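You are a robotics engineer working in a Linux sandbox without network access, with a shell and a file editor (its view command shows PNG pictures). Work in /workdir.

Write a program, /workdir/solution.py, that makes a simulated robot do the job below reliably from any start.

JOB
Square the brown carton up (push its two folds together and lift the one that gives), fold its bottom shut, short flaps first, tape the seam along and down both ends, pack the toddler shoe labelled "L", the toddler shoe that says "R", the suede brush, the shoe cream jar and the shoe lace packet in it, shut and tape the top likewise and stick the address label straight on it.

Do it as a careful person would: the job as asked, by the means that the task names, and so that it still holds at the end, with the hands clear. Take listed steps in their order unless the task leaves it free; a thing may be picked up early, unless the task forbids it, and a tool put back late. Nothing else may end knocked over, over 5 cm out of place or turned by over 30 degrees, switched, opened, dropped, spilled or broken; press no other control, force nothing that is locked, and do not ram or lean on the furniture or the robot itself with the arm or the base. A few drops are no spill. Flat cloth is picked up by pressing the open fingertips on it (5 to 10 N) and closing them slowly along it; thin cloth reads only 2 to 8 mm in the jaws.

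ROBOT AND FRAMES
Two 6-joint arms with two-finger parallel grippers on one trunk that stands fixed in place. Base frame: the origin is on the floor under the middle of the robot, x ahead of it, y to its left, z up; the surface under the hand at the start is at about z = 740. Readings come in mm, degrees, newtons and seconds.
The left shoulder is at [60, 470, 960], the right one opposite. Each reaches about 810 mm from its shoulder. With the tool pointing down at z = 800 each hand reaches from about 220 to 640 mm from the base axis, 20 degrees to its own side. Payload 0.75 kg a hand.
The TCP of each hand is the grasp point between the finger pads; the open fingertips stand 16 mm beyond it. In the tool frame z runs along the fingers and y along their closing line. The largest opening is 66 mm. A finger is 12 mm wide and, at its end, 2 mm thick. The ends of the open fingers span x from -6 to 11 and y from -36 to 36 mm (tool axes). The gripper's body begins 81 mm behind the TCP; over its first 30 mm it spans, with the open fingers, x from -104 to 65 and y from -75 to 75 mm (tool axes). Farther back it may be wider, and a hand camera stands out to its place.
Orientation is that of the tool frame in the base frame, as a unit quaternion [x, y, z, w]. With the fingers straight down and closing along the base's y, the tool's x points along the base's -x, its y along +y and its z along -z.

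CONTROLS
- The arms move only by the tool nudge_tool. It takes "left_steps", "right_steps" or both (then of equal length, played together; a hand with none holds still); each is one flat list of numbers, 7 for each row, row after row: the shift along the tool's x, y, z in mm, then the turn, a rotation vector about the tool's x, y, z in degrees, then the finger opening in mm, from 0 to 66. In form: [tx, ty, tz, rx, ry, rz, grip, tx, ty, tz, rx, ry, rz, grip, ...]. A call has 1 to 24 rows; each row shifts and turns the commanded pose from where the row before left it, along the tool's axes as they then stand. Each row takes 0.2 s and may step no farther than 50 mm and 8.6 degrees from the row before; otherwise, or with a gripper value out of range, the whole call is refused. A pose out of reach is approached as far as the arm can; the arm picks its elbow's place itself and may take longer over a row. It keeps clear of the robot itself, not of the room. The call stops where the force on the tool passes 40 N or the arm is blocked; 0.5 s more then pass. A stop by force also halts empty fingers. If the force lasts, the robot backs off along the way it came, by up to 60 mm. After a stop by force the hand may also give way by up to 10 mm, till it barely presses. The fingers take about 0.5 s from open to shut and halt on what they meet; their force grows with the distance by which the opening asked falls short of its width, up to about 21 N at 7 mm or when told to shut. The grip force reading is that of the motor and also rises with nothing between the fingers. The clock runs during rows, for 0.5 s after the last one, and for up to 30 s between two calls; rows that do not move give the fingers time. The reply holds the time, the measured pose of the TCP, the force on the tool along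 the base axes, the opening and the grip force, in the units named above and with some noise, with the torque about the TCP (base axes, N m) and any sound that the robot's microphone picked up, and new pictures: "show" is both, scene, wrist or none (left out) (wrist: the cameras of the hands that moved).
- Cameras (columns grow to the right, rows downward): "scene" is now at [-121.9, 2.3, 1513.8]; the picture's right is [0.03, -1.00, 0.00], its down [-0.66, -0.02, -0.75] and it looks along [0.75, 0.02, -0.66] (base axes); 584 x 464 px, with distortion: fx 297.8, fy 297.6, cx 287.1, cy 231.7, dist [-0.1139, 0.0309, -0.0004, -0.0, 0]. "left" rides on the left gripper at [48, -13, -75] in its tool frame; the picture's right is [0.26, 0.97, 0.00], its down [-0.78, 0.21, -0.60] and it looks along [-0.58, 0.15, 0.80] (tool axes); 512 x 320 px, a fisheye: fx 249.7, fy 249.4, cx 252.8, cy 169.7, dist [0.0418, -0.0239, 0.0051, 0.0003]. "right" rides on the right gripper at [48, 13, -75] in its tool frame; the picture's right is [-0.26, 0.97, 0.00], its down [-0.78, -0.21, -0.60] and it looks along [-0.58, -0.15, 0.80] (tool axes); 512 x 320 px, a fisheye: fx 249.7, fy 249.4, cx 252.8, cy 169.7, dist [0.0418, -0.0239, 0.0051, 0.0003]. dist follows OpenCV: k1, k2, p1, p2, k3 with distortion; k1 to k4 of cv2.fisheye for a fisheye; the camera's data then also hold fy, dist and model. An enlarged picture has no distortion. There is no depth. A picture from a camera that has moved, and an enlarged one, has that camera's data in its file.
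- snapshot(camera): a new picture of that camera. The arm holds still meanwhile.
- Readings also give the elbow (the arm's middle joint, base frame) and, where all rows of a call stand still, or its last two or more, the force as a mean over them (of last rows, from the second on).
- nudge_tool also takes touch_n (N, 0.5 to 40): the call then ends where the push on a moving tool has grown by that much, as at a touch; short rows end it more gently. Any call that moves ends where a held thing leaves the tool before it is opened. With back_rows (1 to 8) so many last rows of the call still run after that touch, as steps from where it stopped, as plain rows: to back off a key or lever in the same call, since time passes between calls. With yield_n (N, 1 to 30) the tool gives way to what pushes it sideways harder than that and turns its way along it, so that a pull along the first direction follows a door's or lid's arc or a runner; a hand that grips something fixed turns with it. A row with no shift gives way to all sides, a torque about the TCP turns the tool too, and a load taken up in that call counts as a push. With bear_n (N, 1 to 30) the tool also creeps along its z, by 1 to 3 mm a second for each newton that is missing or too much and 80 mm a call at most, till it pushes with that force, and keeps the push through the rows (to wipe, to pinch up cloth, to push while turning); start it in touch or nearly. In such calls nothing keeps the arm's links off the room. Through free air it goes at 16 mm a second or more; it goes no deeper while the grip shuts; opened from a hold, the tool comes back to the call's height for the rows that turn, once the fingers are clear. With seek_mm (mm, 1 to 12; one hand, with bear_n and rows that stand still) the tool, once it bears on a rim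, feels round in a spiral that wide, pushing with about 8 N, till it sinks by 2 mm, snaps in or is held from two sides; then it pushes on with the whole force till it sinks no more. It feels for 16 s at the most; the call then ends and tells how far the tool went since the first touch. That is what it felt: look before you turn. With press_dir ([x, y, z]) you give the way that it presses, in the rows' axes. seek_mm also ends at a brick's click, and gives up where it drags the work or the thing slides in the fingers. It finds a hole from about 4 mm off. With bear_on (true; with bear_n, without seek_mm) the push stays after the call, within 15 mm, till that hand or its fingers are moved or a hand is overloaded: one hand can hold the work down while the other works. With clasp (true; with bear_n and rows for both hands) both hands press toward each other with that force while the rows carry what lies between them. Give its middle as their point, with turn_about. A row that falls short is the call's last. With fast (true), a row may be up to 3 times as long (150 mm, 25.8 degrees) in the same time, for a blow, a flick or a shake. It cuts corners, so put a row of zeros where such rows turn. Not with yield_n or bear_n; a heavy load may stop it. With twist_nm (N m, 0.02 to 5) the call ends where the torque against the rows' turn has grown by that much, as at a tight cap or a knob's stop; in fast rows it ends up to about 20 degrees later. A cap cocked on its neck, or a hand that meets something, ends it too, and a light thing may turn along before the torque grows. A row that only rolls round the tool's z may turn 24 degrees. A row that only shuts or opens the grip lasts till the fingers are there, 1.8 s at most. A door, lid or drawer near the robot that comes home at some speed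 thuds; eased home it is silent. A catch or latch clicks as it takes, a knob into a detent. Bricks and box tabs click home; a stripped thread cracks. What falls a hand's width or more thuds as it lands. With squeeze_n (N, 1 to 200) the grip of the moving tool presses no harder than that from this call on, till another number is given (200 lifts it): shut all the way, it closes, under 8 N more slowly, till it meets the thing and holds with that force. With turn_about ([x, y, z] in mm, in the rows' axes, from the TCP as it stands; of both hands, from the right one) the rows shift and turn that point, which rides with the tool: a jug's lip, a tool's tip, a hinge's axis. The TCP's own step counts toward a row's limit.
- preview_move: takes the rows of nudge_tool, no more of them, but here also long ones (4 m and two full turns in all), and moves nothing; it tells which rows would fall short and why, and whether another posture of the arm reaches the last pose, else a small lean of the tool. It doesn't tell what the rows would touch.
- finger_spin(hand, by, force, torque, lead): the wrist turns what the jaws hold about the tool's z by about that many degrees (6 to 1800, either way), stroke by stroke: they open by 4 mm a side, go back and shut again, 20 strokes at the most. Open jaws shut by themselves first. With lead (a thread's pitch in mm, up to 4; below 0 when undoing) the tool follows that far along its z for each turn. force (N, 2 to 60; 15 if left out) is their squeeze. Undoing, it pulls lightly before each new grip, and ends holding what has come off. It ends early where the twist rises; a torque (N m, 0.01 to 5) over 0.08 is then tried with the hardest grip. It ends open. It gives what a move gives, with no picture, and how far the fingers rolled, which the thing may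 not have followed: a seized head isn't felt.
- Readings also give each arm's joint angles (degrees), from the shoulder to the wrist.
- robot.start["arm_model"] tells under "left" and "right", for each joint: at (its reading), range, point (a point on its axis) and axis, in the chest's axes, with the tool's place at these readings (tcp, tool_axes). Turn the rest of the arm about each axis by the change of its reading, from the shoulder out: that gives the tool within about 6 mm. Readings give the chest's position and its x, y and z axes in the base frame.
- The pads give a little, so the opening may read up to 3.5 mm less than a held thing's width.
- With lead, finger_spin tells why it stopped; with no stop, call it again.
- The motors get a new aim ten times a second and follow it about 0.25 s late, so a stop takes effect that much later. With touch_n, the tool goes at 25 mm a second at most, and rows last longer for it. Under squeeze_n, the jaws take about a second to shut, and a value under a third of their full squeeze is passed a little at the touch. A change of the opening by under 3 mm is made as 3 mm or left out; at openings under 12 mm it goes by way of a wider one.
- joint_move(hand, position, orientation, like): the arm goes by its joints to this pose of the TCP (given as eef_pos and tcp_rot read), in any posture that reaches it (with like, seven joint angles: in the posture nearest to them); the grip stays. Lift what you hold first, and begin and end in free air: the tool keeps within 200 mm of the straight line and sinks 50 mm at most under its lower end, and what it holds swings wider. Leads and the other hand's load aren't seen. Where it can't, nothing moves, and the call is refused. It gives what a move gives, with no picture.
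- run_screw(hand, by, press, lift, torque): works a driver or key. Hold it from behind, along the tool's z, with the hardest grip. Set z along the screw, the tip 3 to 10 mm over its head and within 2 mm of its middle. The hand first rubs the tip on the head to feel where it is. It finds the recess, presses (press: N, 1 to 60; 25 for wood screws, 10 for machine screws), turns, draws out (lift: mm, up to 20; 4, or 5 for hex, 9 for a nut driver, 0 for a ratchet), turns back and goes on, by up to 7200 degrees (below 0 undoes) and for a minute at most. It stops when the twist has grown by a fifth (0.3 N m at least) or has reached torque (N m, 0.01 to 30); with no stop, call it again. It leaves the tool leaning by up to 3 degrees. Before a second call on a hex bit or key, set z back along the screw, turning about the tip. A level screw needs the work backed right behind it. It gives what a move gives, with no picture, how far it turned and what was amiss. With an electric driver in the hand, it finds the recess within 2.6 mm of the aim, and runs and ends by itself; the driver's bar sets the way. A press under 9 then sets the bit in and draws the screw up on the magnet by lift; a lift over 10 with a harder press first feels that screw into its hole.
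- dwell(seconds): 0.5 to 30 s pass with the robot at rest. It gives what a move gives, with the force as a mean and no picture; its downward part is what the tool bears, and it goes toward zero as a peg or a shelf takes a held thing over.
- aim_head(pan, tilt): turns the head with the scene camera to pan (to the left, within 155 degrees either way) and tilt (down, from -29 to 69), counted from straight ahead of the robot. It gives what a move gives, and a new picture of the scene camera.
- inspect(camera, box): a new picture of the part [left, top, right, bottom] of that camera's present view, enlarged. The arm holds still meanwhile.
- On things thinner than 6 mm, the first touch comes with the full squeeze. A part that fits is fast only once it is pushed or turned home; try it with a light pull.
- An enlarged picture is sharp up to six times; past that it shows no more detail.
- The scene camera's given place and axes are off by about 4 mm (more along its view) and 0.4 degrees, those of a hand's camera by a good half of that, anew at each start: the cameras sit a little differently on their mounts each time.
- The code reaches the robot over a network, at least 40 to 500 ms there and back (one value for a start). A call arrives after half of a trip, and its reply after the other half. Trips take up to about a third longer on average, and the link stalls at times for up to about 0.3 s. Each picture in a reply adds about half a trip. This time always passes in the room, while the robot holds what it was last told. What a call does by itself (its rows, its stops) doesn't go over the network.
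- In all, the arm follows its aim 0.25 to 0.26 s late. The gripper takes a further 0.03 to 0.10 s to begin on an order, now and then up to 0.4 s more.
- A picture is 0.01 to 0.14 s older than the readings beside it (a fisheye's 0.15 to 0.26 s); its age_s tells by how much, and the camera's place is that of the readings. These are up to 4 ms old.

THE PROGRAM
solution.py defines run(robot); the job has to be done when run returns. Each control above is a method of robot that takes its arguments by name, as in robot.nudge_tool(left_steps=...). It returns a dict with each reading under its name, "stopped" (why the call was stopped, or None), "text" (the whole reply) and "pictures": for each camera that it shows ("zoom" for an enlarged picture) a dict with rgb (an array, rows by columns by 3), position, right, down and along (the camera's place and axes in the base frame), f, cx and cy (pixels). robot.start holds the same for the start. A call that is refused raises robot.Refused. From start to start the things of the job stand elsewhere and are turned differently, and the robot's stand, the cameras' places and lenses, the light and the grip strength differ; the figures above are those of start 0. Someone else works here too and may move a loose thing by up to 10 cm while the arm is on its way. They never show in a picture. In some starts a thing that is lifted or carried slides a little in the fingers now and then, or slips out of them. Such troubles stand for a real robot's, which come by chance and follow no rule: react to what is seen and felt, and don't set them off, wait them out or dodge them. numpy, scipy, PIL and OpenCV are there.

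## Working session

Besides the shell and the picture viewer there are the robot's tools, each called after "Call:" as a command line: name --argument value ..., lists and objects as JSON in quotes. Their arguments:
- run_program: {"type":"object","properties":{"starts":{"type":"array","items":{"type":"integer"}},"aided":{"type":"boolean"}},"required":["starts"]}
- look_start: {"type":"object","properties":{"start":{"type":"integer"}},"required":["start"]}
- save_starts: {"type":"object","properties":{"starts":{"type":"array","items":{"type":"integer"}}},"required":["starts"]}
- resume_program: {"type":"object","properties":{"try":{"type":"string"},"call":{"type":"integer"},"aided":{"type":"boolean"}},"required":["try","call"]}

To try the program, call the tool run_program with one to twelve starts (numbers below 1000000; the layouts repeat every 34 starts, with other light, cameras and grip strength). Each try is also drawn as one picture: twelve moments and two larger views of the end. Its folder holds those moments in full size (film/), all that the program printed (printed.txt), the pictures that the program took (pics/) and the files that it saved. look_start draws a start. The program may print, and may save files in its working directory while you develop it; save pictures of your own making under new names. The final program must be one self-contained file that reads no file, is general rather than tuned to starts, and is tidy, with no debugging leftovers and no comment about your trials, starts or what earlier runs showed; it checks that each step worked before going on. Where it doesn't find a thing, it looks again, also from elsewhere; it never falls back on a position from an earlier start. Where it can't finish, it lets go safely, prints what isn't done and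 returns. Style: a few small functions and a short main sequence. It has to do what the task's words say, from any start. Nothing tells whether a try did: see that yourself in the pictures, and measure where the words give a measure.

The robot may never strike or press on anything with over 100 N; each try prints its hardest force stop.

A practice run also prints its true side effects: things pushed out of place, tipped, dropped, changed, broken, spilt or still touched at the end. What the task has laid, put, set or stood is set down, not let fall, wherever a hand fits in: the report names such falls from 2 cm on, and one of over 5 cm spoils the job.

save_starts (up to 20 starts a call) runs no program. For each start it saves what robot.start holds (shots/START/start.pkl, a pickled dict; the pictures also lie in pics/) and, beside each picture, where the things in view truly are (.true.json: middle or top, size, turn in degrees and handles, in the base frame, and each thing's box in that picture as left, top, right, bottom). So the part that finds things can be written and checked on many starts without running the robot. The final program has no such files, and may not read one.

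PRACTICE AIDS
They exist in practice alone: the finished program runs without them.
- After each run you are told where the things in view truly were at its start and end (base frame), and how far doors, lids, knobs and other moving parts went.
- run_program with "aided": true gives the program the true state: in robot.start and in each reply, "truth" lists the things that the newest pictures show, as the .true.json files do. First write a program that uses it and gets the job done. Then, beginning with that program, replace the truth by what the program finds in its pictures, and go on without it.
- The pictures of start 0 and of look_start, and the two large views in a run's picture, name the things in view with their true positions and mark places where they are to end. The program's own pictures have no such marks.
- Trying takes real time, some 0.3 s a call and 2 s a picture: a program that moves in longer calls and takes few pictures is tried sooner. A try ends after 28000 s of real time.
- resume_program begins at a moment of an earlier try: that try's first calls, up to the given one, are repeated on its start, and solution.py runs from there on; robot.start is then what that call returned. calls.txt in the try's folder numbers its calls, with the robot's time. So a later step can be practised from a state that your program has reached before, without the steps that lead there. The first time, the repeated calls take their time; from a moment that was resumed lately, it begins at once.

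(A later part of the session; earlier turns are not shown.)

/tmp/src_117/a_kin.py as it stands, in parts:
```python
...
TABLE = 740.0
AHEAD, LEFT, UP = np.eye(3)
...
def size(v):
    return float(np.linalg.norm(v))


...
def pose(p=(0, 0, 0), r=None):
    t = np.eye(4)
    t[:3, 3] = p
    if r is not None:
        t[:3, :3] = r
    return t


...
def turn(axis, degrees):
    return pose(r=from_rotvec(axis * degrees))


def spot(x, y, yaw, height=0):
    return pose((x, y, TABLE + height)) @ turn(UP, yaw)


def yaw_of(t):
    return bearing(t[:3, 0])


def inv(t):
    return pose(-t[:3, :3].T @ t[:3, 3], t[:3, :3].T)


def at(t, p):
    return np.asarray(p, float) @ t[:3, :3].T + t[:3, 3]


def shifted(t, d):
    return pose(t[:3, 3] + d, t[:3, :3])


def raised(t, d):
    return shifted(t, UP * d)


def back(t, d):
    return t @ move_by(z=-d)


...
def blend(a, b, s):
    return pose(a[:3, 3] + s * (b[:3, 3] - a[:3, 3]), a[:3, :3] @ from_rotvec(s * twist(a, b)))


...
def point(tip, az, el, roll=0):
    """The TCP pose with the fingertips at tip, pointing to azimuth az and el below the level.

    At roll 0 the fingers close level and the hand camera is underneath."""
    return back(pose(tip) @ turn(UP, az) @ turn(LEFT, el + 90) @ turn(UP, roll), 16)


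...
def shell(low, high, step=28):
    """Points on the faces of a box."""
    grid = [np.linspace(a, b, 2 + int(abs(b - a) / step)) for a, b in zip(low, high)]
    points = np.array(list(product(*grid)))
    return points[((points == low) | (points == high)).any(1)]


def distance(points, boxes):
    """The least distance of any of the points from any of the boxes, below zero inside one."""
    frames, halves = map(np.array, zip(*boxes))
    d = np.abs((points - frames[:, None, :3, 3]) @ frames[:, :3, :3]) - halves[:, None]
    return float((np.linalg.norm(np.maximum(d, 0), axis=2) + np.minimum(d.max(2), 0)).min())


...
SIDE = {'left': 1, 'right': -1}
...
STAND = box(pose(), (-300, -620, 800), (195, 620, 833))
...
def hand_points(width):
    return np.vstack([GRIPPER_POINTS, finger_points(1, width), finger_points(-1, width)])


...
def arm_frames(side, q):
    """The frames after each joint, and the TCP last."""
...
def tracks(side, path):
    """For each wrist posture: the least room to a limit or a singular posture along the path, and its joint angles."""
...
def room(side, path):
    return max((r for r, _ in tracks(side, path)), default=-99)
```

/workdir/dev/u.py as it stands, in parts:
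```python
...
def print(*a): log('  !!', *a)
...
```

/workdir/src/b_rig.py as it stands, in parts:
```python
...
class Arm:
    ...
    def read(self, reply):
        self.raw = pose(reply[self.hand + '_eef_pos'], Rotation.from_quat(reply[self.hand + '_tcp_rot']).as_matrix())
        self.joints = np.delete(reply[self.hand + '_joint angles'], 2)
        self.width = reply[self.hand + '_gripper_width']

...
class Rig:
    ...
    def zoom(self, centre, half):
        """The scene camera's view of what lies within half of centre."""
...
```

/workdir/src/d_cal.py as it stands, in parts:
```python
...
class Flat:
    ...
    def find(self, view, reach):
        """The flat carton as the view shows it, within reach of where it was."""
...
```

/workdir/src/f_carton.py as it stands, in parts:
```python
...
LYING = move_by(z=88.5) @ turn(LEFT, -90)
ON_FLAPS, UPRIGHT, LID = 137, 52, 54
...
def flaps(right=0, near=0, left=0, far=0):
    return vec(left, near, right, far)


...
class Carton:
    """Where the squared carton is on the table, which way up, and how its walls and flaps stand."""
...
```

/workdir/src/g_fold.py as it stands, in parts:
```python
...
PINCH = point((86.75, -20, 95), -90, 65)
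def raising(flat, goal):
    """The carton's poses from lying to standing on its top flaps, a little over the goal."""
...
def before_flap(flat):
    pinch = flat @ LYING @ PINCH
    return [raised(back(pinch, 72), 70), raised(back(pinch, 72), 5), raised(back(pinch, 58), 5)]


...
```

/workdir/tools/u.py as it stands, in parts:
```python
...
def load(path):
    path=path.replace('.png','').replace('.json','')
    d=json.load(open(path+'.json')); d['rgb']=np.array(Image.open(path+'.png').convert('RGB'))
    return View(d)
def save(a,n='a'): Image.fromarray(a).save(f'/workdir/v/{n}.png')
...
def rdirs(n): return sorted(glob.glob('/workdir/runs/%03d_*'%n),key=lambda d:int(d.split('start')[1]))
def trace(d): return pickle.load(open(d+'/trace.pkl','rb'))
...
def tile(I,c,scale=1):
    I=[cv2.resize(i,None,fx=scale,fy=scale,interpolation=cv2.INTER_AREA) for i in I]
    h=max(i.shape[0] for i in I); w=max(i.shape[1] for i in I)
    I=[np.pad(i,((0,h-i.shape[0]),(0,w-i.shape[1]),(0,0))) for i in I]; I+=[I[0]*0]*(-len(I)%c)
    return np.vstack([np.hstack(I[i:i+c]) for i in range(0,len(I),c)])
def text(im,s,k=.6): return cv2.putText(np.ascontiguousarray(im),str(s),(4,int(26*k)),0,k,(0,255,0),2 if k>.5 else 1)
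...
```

View /workdir/v/a.png

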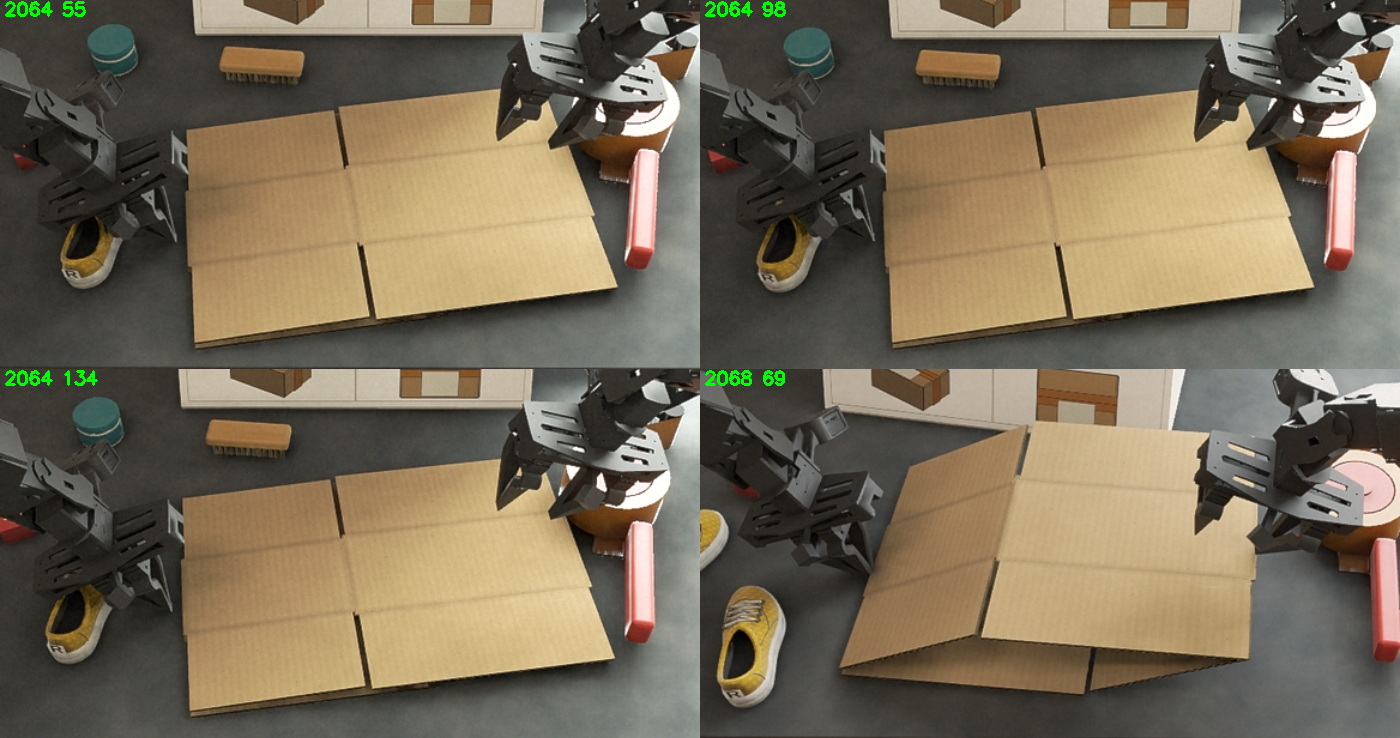

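```bash
cd /workdir && cat > /tmp/mf2.py <<'E'
exec(open('/workdir/tools/u.py').read())
rows=[]
for run in range(100,120):
  for d in rdirs(run):
    if not os.path.exists(d+'/trace.pkl'): continue
    T=trace(d); rg=None; o=[]; cur=None
    for i,e in enumerate(T):
        if 'rig' in e: rg=e['rig']
        if rg is None: continue
        def tcp(e,h):
            z,s,m,j,w=rg[1][h]; r=e['r']; q=np.delete(r[h+'_joint angles'],2); sd=SIDE[h]
            return shifted(arm_frames(sd,q+z)[-1],s)@inv(arm_frames(sd,q)[-1])@pose(r[h+'_eef_pos'],Rotation.from_quat(r[h+'_tcp_rot']).as_matrix())
        tip=lambda e,h:at(tcp(e,h),(0,-30 if h=='right' else 0,16))
        if 'meet_fold' in e['at'] and 'meet_fold' not in T[i-1]['at']: cur=dict(L=tip(T[i-2],'left')[2]-TABLE,R=tip(T[i-2],'right')[2]-TABLE,hs=[],held=[],l0=tip(e,'left'))
        if 'meet_fold' in e['at']:
            cur['hs'].append(tip(e,'right')[2]-TABLE); cur['held'].append((e['aim']['right']-tcp(e,'right'))[1,3]); cur['span']=size((tip(e,'left')-tip(e,'right'))[:2])
        if 'opened' in e['at'] and cur:
            tr={t['name']:t for t in e['r'].get('truth',[])}; now=tr.get('brown carton left wall',{}).get('now')
            p=T[i-1]
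            if now is None: now=30 if 'withdraw' not in T[i+2]['at'] else 2
            rows.append((now>15,run,os.path.basename(d)[9:],cur['L'],cur['R'],cur['hs'],cur['held'],cur['span'],tip(p,'left')[2]-TABLE,(tcp(p,'left')-p['aim']['left'])[1,3],(p['aim']['right']-tcp(p,'right'))[1,3],now)); cur=None
for r in sorted(rows,key=lambda r:(r[0],r[5][-1]-r[4])):
    print('ok ' if r[0] else 'BAD',r[1],r[2],'L%.1f R%.1f'%r[3:5],'h-R %.1f'%(r[5][-1]-r[4]),'n',len(r[5]),'held %.1f'%r[6][-1],'span %.0f'%r[7],'| Lz %.1f Lheld %.1f Rheld %.1f'%r[8:11],r[11])
E
python3 /tmp/mf2.py
```

```text
BAD 119 2064 L1.2 R5.8 h-R 2.5 n 1 held 0.7 span 404 | Lz 7.3 Lheld -0.6 Rheld 1.2 2.0
BAD 119 2064 L1.3 R7.6 h-R 4.5 n 1 held 0.8 span 404 | Lz 7.6 Lheld -1.2 Rheld 0.5 2.0
BAD 119 2064 L1.6 R6.7 h-R 6.8 n 1 held 0.4 span 403 | Lz 8.2 Lheld 0.7 Rheld -0.1 2.0
BAD 119 2064 L1.5 R2.3 h-R 7.1 n 1 held 0.9 span 405 | Lz 8.8 Lheld -1.3 Rheld 0.2 2.0
BAD 117 1039 L0.6 R0.3 h-R 7.7 n 3 held 5.5 span 409 | Lz 5.9 Lheld -2.5 Rheld 1.5 2.0
BAD 119 2064 L1.4 R3.0 h-R 8.1 n 1 held 0.8 span 403 | Lz 7.6 Lheld -2.1 Rheld -0.3 2.0
BAD 117 1045 L1.8 R-0.6 h-R 8.8 n 4 held 6.0 span 409 | Lz 9.7 Lheld -0.5 Rheld 1.9 2.0
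BAD 114 1003 L1.1 R0.1 h-R 9.5 n 4 held 0.8 span 404 | Lz 5.2 Lheld -2.7 Rheld 0.9 2.0
ok  111 1019 L1.0 R-0.1 h-R 6.5 n 4 held 5.2 span 409 | Lz 5.8 Lheld 5.4 Rheld 7.5 30.1
ok  117 1048 L0.7 R-0.8 h-R 7.5 n 3 held 4.0 span 409 | Lz 2.8 Lheld 6.6 Rheld 7.3 28.6
ok  117 1036 L0.9 R0.5 h-R 7.6 n 1 held 6.4 span 409 | Lz 2.5 Lheld 5.4 Rheld 6.1 30.0
ok  114 1036 L0.8 R0.0 h-R 7.7 n 1 held 6.2 span 408 | Lz 2.8 Lheld 5.0 Rheld 6.0 29.7
ok  113 1027 L1.0 R0.2 h-R 7.7 n 2 held 5.9 span 410 | Lz 2.4 Lheld 6.6 Rheld 8.5 28.8
ok  117 1043 L0.3 R-0.0 h-R 7.7 n 4 held 4.8 span 409 | Lz 3.0 Lheld 6.0 Rheld 6.1 29.2
ok  117 1047 L0.8 R2.4 h-R 7.8 n 1 held 4.9 span 409 | Lz 2.8 Lheld 5.2 Rheld 7.2 29.2
ok  111 144 L-0.0 R0.3 h-R 7.9 n 2 held 6.1 span 410 | Lz 2.4 Lheld 4.7 Rheld 8.4 30.0
ok  113 1025 L1.2 R1.1 h-R 8.1 n 1 held 7.7 span 411 | Lz 2.1 Lheld 6.5 Rheld 8.0 29.6
ok  113 1029 L0.8 R-0.2 h-R 8.2 n 1 held 5.1 span 409 | Lz 3.5 Lheld 5.4 Rheld 8.6 29.2
ok  114 1039 L0.8 R0.1 h-R 8.3 n 2 held 4.2 span 410 | Lz 3.5 Lheld 7.7 Rheld 5.5 30.2
ok  113 1021 L1.4 R0.0 h-R 8.4 n 4 held 7.6 span 412 | Lz 2.8 Lheld 8.0 Rheld 8.1 28.7
ok  117 1046 L1.4 R0.9 h-R 8.4 n 1 held 6.2 span 411 | Lz 3.5 Lheld 7.1 Rheld 8.5 29.4
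ok  113 1032 L1.0 R-0.6 h-R 8.5 n 2 held 6.1 span 410 | Lz 4.6 Lheld 5.9 Rheld 7.9 29.5
ok  114 1034 L0.2 R0.1 h-R 8.6 n 1 held 6.2 span 409 | Lz 1.9 Lheld 5.6 Rheld 7.8 29.0
ok  119 2068 L1.2 R0.3 h-R 8.6 n 1 held 5.7 span 409 | Lz 1.9 Lheld 7.5 Rheld 6.6 29.4
ok  114 1041 L1.5 R-0.8 h-R 8.6 n 2 held 3.9 span 409 | Lz 3.8 Lheld 6.8 Rheld 6.1 29.6
ok  114 1042 L1.2 R0.2 h-R 8.7 n 2 held 6.1 span 409 | Lz 4.0 Lheld 5.2 Rheld 6.7 30.0
ok  117 1039 L0.9 R0.3 h-R 8.7 n 2 held 5.7 span 410 | Lz 3.0 Lheld 5.9 Rheld 7.0 29.5
ok  111 1056 L0.2 R0.1 h-R 8.9 n 1 held 5.3 span 409 | Lz 1.3 Lheld 5.7 Rheld 5.9 29.0
ok  114 1038 L0.8 R0.1 h-R 9.0 n 2 held 4.7 span 408 | Lz 1.7 Lheld 7.9 Rheld 6.2 29.6
ok  111 1044 L0.9 R-1.0 h-R 9.1 n 1 held 5.5 span 410 | Lz 1.9 Lheld 6.4 Rheld 6.8 29.4
ok  114 1003 L0.7 R-0.1 h-R 9.1 n 1 held 7.3 span 410 | Lz 3.6 Lheld 5.4 Rheld 8.9 29.9
ok  114 1040 L2.0 R0.3 h-R 9.1 n 3 held 7.7 span 411 | Lz 6.5 Lheld 5.8 Rheld 9.2 30.3
ok  113 1003 L1.0 R0.9 h-R 9.3 n 1 held 5.7 span 410 | Lz 3.6 Lheld 7.5 Rheld 9.9 28.7
ok  117 1045 L1.8 R-0.5 h-R 9.7 n 2 held 7.1 span 411 | Lz 4.0 Lheld 4.7 Rheld 10.3 29.1
```

```bash
cd /workdir && sed -n 40,95p runs/118_start2068/calls.txt | awk '{printf "%s:%s:%s ", $1,$2,substr($4,1,5)}'; ls runs/118_start2068/pics/*zoom.png | xargs -n1 basename | tr '\n' ' '; cat src/f_carton.py | sed -n 1,121p | grep -n "def \|class "; cat src/f_track.py; cat > /tmp/p.py <<'E'
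exec(open('/workdir/tools/u.py').read())
I=[]
for f in sorted(glob.glob('/workdir/runs/118_start2068/pics/*zoom.png'))[5:17]:
    I.append(text(np.array(Image.open(f).convert('RGB')),os.path.basename(f)))
save(tile(I,4,.6))
E
python3 /tmp/p.py
```

```text
40:55.1:inspe 41:57.8:joint 42:58.6:nudge 43:62.0:joint 44:63.0:nudge 45:64.0:nudge 46:65.5:nudge 47:66.9:nudge 48:69.3:nudge 49:70.7:nudge 50:72.0:nudge 51:75.3:joint 52:76.2:nudge 53:80.7:joint 54:83.4:joint 55:83.4:inspe 56:85.0:nudge 57:86.0:nudge 58:87.0:nudge 59:90.0:nudge 60:91.3:nudge 61:91.4:inspe 62:92.9:joint 63:94.2:joint 64:94.3:inspe 65:95.6:nudge 66:96.6:nudge 67:97.6:nudge 68:99.0:nudge 69:99.7:nudge 70:102.5:nudge 71:106.1:nudge 72:110.5:nudge 73:110.5:inspe 74:114.8:nudge 75:116.9:nudge 76:118.7:nudge 77:118.8:inspe 78:120.2:nudge 79:120.3:inspe 80:122.4:joint 81:123.6:nudge 82:124.5:nudge 83:125.5:nudge 84:130.9:nudge 85:132.7:nudge 86:135.4:nudge 87:135.5:inspe 88:138.0:joint 89:139.4:joint 90:140.4:nudge 91:141.3:nudge 92:142.3:nudge 93:144.4:nudge 94:147.2:nudge 95:147.2:inspe 005_zoom.png 006_zoom.png 046_zoom.png 047_zoom.png 048_zoom.png 068_zoom.png 076_zoom.png 079_zoom.png 091_zoom.png 096_zoom.png 098_zoom.png 108_zoom.png 118_zoom.png 131_zoom.png 133_zoom.png 139_zoom.png 157_zoom.png 160_zoom.png 164_zoom.png 167_zoom.png 170_zoom.png 10:def hinge(wall, angle):
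15:def on_flap(wall, angle, up, along=0, off=5):
19:def panels(frame, upper, lower, shear=0):
33:def corners(boxes, step=999):
37:def flaps(right=0, near=0, left=0, far=0):
44:def covered(eye, points, boxes, beyond=-5):
54:def free_edges(view, boxes, depth):
66:class Carton:
69:    def __init__(self, place, attitude, upper, lower):
74:    def frame(self):
77:    def boxes(self, z=np.zeros(8)):
81:    def solid(self):
86:    def match(self, view, image, reach, depth):
100:    def fitted(self, view, brown, light, start, jog):
110:    def find(self, view, reach):


# ---------------------------------------------------------------- keeping track of what is where

WANTED = {'left': ('shoe', 'other shoe', 'brush', 'jar', 'packet'), 'right': ('gun', 'label')}
AREAS = {'left': (250, 850, 0, 650), 'right': (280, 720, -650, -80)}
LOOKOUTS = (470, 470), (560, 250), (680, 420), (340, 300), (620, 100)
SURE = {'shoe': 0.25, 'brush': 0.38, 'packet': 0.25, 'jar': 0.3, 'gun': 0.13, 'label': 0.35}


def kind_of(name):
    return name.split()[-1]


def note(rig, name, place=None):
    """Keeps where a thing lies; without a place, forgets it."""
    rig.places.pop(name, None), rig.blocks.pop(name, None)
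    if place is not None:
        rig.places[name] = place
        rig.blocks[name] = (gun_boxes(raised(place, GUN_HIGH)) if name == 'gun' else
                            [box(place, (-57, -52, 0), (90, 52, 78))] if name == 'label' else [thing_box(kind_of(name), place)])


def sightings(rig, view, kind, window, strictness=1):
    """The poses of things of that kind on the table; what is in the carton or drawn on the leaflet does not count."""
    view.hide(corners(rig.carton.boxes()))
    view.hide(at(rig.leaflet, shell((10, -205, 10), (60, 205, 290), 999)))
    return [place for sure, place in find(view, kind, window) if sure > SURE[kind] * strictness]


def take_stock(rig, view, names, window):
    """Notes each thing seen under the name of the nearest one known."""
    for kind in dict.fromkeys(map(kind_of, names)):
        free = [name for name in names if kind_of(name) == kind]
        for place in sightings(rig, view, kind, window)[:len(free)]:
            name = min(free, key=lambda name: gap(rig.places[name], place) if name in rig.places else 40)
            free.remove(name)
            note(rig, name, place)


def viewpoint(side, target, far):
    """A pose with room to spare from which the hand's camera sees the target."""
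    views = (looking(side, target, far, 0, el, roll) for el in (70, 55, 40) for roll in (140, 90, 0))
    return max(views, key=lambda t: min(room(side, [t]), 12))


def look_round(rig, hand):
    """Looks for the things on that side with the scene camera, and for those still missing with the hand's camera."""
    side, window = SIDE[hand], AREAS[hand]
    names = [name for name in WANTED[hand] if name not in rig.packed]
    missing = lambda: [name for name in names if name not in rig.places]
    take_stock(rig, rig.zoom(vec(np.mean(window[:2]), np.mean(window[2:]), TABLE + 30), 300), names, window)
    for x, y in LOOKOUTS:
        if missing():
            with suppress(Trouble):
                rig.go(hand, [viewpoint(side, vec(x, y * side, TABLE), 340)])
                take_stock(rig, rig.snap(hand), names, window)
    expect(not missing(), f'not to be found: {", ".join(missing())}')


def look_closely(rig, hand, name):
    """The pose of a thing as the hand's camera sees it, which has to be about where it was."""
    was = rig.places[name]
    x, y = was[:2, 3]
    seen = sightings(rig, rig.snap(hand), kind_of(name), (x - 120, x + 120, y - 120, y + 120), 0.65)
    place = min(seen, key=lambda t: gap(t, was), default=None)
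    note(rig, name, place)
    expect(place is not None and gap(place, was) < 35, f'the {name} is not where it was')
    return place


def look_at(rig, hand, name):
    """Takes the hand's camera to a thing, after looking round for it if need be, and gives its pose."""
    if name not in rig.places:
        look_round(rig, hand)
    middle = at(rig.places[name], np.vstack(SHAPES[kind_of(name)]).mean(0))
    rig.go(hand, [viewpoint(SIDE[hand], middle, 250 if name == 'gun' else 200)], grip=66)
    return look_closely(rig, hand, name)


def note_carton(rig, carton):
    rig.carton, rig.blocks['carton'] = carton, carton.solid()
    return carton


def carton_view(rig, carton):
    """The scene camera's view of the carton without the other things, some of which are of its colour."""
    view = rig.zoom(carton.frame[:3, 3], 270)
    for name in rig.places:
        view.hide(corners(rig.blocks[name]))
    return view


def look_at_carton(rig, reach=120):
    carton = rig.carton.find(carton_view(rig, rig.carton), reach)
    expect(carton.agreement > 0.4, 'the carton is not to be seen as it should be')
    return note_carton(rig, carton)


def unmoved(rig):
    """Checks, with the hands on their way, that the carton has stayed where it was."""
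    now = rig.carton.find(carton_view(rig, rig.carton), 120)
    if now.agreement > 0.5 and gap(now.frame, rig.carton.frame) > 15:
        note_carton(rig, now)
        raise Trouble('the carton has been moved')


def confirm(rig, expected, otherwise, least=0.4):
    """Checks that the carton has gone from its last state to the expected one."""
    view = carton_view(rig, expected)
    before, expected = rig.carton.find(view, 60), expected.find(view, 60)
    done = expected.agreement > max(before.agreement - 0.04, least)
    if done or before.agreement > 0.4:
        note_carton(rig, expected if done else before)
    expect(done, otherwise)


def confirm_flaps(rig, upper, otherwise):
    expected = copy(rig.carton)
    expected.upper = upper
    confirm(rig, expected, otherwise)
```

View /workdir/v/a.png

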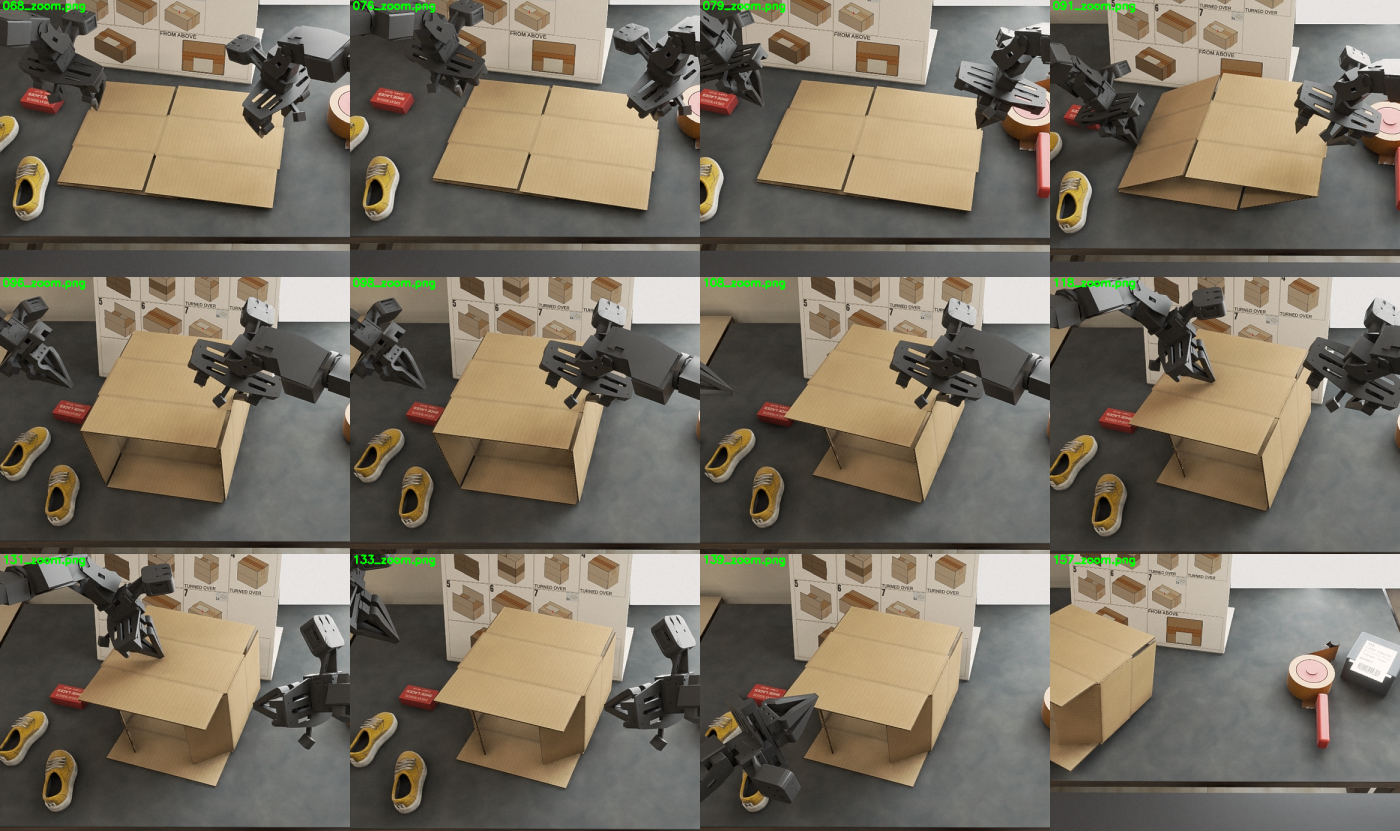

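```bash
cd /workdir && cat > /tmp/r28.py <<'E'
exec(open('/workdir/tools/u.py').read())
np.set_printoptions(precision=0,suppress=True,linewidth=200)
v=load('/workdir/runs/118_start2068/pics/133_zoom')
c=Carton(spot(450,185,-8),LYING,flaps(near=42,far=42),flaps()).find(v,120); print(c.place[:2,3],yaw_of(c.place),c.agreement)
W=spot(375,-10,62,ON_FLAPS)
for flat in [c.place]+[spot(x,y,a) for x,y in ((440,190),(400,190),(420,100),(420,0)) for a in (-25,-15,-5,10,25)]:
    o=[]
    for el in (50,57,65,72,80,90):
        P=point((86.75,-20,95),-90,el); p=flat@LYING@P
        path=[raised(back(p,72),70),raised(back(p,72),5),raised(back(p,58),5)]+[t@P for t in raising(flat,W)]
        o.append((int(room(1,path)),int(distance(np.vstack([at(t,hand_points(40)) for t in path]),[STAND]))))
    print(flat[:2,3],round(yaw_of(flat)),o)
flat=c.place
for s,tr in tracks(1,before_flap(flat)+[t@PINCH for t in raising(flat,W)]): print(s);print(tr[:9])
E
python3 /tmp/r28.py
```

```text
[500. 168.] -16.899348298400163 0.7659540395548082
[500. 168.] -17 [(-45, 56), (-81, 55), (-35, 49), (5, 37), (-9, 26), (-99, 19)]
[440. 190.] -25 [(-45, 49), (-37, 30), (-41, 14), (-33, 12), (6, 12), (-99, 12)]
[440. 190.] -15 [(-45, 21), (-35, 12), (4, 12), (10, 12), (8, 12), (-99, 12)]
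[440. 190.] -5 [(-3, 12), (11, 12), (16, 12), (21, 12), (9, 12), (-99, 12)]
[440. 190.] 10 [(20, 12), (26, 12), (34, 12), (26, 12), (11, 12), (-99, 12)]
[440. 190.] 25 [(29, 12), (40, 12), (36, 12), (26, 12), (12, 12), (-99, 12)]
[400. 190.] -25 [(-45, 14), (-99, 12), (-99, 12), (-99, 8), (-99, 7), (-99, 7)]
[400. 190.] -15 [(-99, 12), (-99, 11), (-99, 7), (9, 7), (12, 7), (-99, 7)]
[400. 190.] -5 [(-99, 9), (9, 7), (15, 7), (21, 7), (12, 7), (-99, 7)]
[400. 190.] 10 [(20, 7), (26, 7), (34, 7), (26, 7), (12, 7), (-99, 7)]
[400. 190.] 25 [(29, 7), (37, 7), (33, 7), (26, 7), (12, 7), (-99, 9)]
[420. 100.] -25 [(-45, 30), (-41, 14), (0, 12), (14, 12), (-9, 12), (-99, 11)]
[420. 100.] -15 [(-32, 12), (7, 12), (22, 12), (15, 12), (-6, 9), (-99, 7)]
[420. 100.] -5 [(14, 12), (24, 12), (29, 12), (17, 9), (-4, 7), (-99, 7)]
[420. 100.] 10 [(29, 12), (39, 12), (29, 11), (17, 11), (-3, 12), (-99, 11)]
[420. 100.] 25 [(30, 12), (32, 12), (28, 12), (16, 12), (-4, 12), (-99, 12)]
[420.   0.] -25 [(-61, 30), (-2, 14), (12, 12), (-5, 12), (-99, 12), (-99, 11)]
[420.   0.] -15 [(4, 12), (17, 12), (14, 12), (-5, 12), (-99, 9), (-99, 7)]
[420.   0.] -5 [(20, 12), (28, 12), (14, 12), (-6, 9), (-99, 7), (-99, 7)]
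[420.   0.] 10 [(31, 12), (27, 12), (12, 11), (-9, 11), (-99, 12), (-99, 11)]
[420.   0.] 25 [(23, 12), (19, 12), (7, 12), (-99, 12), (-99, 12), (-99, 12)]
-187.23734912378188
[[ 38.  -2. 160. 176.  67.  92.]
 [ 38.  20. 159. 176.  89.  90.]
 [ 38.  21. 156. 176.  87.  90.]
 [ 39.  24. 145. 177.  79.  91.]
 [ 41.   7. 141. 181.  50.  93.]
 [ 44.  -0. 133. 194.  27.  87.]
 [ 46.  -1. 121. 243.  12.  44.]
 [ 48.   2. 109. 312.  19. -18.]
 [ 48.   7.  96. 332.  32. -30.]]
-35.30211572330586
[[  38.   -2.  160.   -4.  -67.  -88.]
 [  38.   20.  159.   -4.  -89.  -90.]
 [  38.   21.  156.   -4.  -87.  -90.]
 [  39.   24.  145.   -3.  -79.  -89.]
 [  41.    7.  141.    1.  -50.  -87.]
 [  44.   -0.  133.   14.  -27.  -93.]
 [  46.   -1.  121.   63.  -12. -136.]
 [  48.    2.  109.  132.  -19. -198.]
 [  48.    7.   96.  152.  -32. -210.]]
```

```bash
cd /workdir && cp -r src /tmp/src_119 && cat > /tmp/r28.py <<'E'
exec(open('/workdir/tools/u.py').read())
W=spot(375,-10,62,ON_FLAPS)
def raising(flat, goal, lag):
    way = []
    for s in np.linspace(0, 1, 13):
        tipped = blend(flat, goal, s ** lag) @ turn(LEFT, -90 * max(0, 1 - 1.2 * s))
        lowest = at(tipped, shell((-88.5, -123, -ON_FLAPS), (88.5, 123, 0), 999))[:, 2].min()
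        way.append(raised(tipped, TABLE + min(200 * s, 20) - lowest))
    return way
for flat in [spot(x,y,a) for x,y in ((500,170),(440,190),(400,190),(420,100),(420,0)) for a in (-25,-15,-5,25)]:
    o=[]
    for lag in (1.5,1.1,.8):
      o.append('|')
      for el in (65,70,75,80):
        P=point((86.75,-20,95),-90,el); p=flat@LYING@P
        path=[raised(back(p,72),70),raised(back(p,72),5),raised(back(p,58),5)]+[t@P for t in raising(flat,W,lag)]
        o.append('%3d'%room(1,path))
    print(flat[:2,3],'%3d'%round(yaw_of(flat)),*o)
E
python3 /tmp/r28.py; cat tools/ed.py
```

```text
[500. 170.] -25 | -71 -41 -36 -11 | -24 -23 -22  -9 | -10 -11 -12 -14
[500. 170.] -15 |  -3   6   8  -8 |  -3   6   9  -7 |  -3   6   5 -16
[500. 170.]  -5 |  18  20   9  -5 |  18  19   9  -6 |  18  16   4 -18
[500. 170.]  25 |  29  21  11  -3 |  27  18   7 -10 |  22  12   0 -99
[440. 190.] -25 | -41 -34   0   6 | -20 -19   0   4 |  -7  -8   0   1
[440. 190.] -15 |   4   9  12   8 |   4   9  12   5 |   4   9  12   1
[440. 190.]  -5 |  16  19  19   9 |  16  19  17   6 |  16  19  13   0
[440. 190.]  25 |  36  29  21  12 |  34  26  17   6 |  29  21  11  -2
[400. 190.] -25 | -99 -99 -99 -99 | -99 -99 -99 -99 | -99 -99 -99 -99
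[400. 190.] -15 | -99   8  12  12 | -99   8  12  10 | -99   8  12   5
[400. 190.]  -5 |  15  19  21  12 |  15  19  21  11 |  15  19  16   5
[400. 190.]  25 |  33  29  21  12 |  33  29  21  11 |  32  24  14   3
[420. 100.] -25 |   0  10   7  -9 |   0  10   8  -9 |   0  10   4 -99
[420. 100.] -15 |  22  19   9  -6 |  22  18   8  -8 |  22  15   3 -99
[420. 100.]  -5 |  29  20  10  -4 |  27  18   7  -9 |  24  15   3 -99
[420. 100.]  25 |  28  20  10  -4 |  25  15   3 -99 |  20   9  -6 -99
[420.   0.] -25 |  12   1 -99 -99 |  12   2 -99 -99 |  12   2 -99 -99
[420.   0.] -15 |  14   1 -99 -99 |  14   2 -99 -99 |  13   0 -99 -99
[420.   0.]  -5 |  14   1 -99 -99 |  14   1 -99 -99 |  11  -3 -99 -99
[420.   0.]  25 |   7 -11 -99 -99 |   2 -99 -99 -99 |  -5 -99 -99 -99
def sub(p,a,b,n=1):
    s=open(p).read(); assert a in s,(p,a); open(p,'w').write(s.replace(a,b) if n==0 else s.replace(a,b,n))
def between(p,a,b,new):
    s=open(p).read(); i=s.index(a); j=s.index(b,i) if b else len(s); open(p,'w').write(s[:i]+new+s[j:])
```

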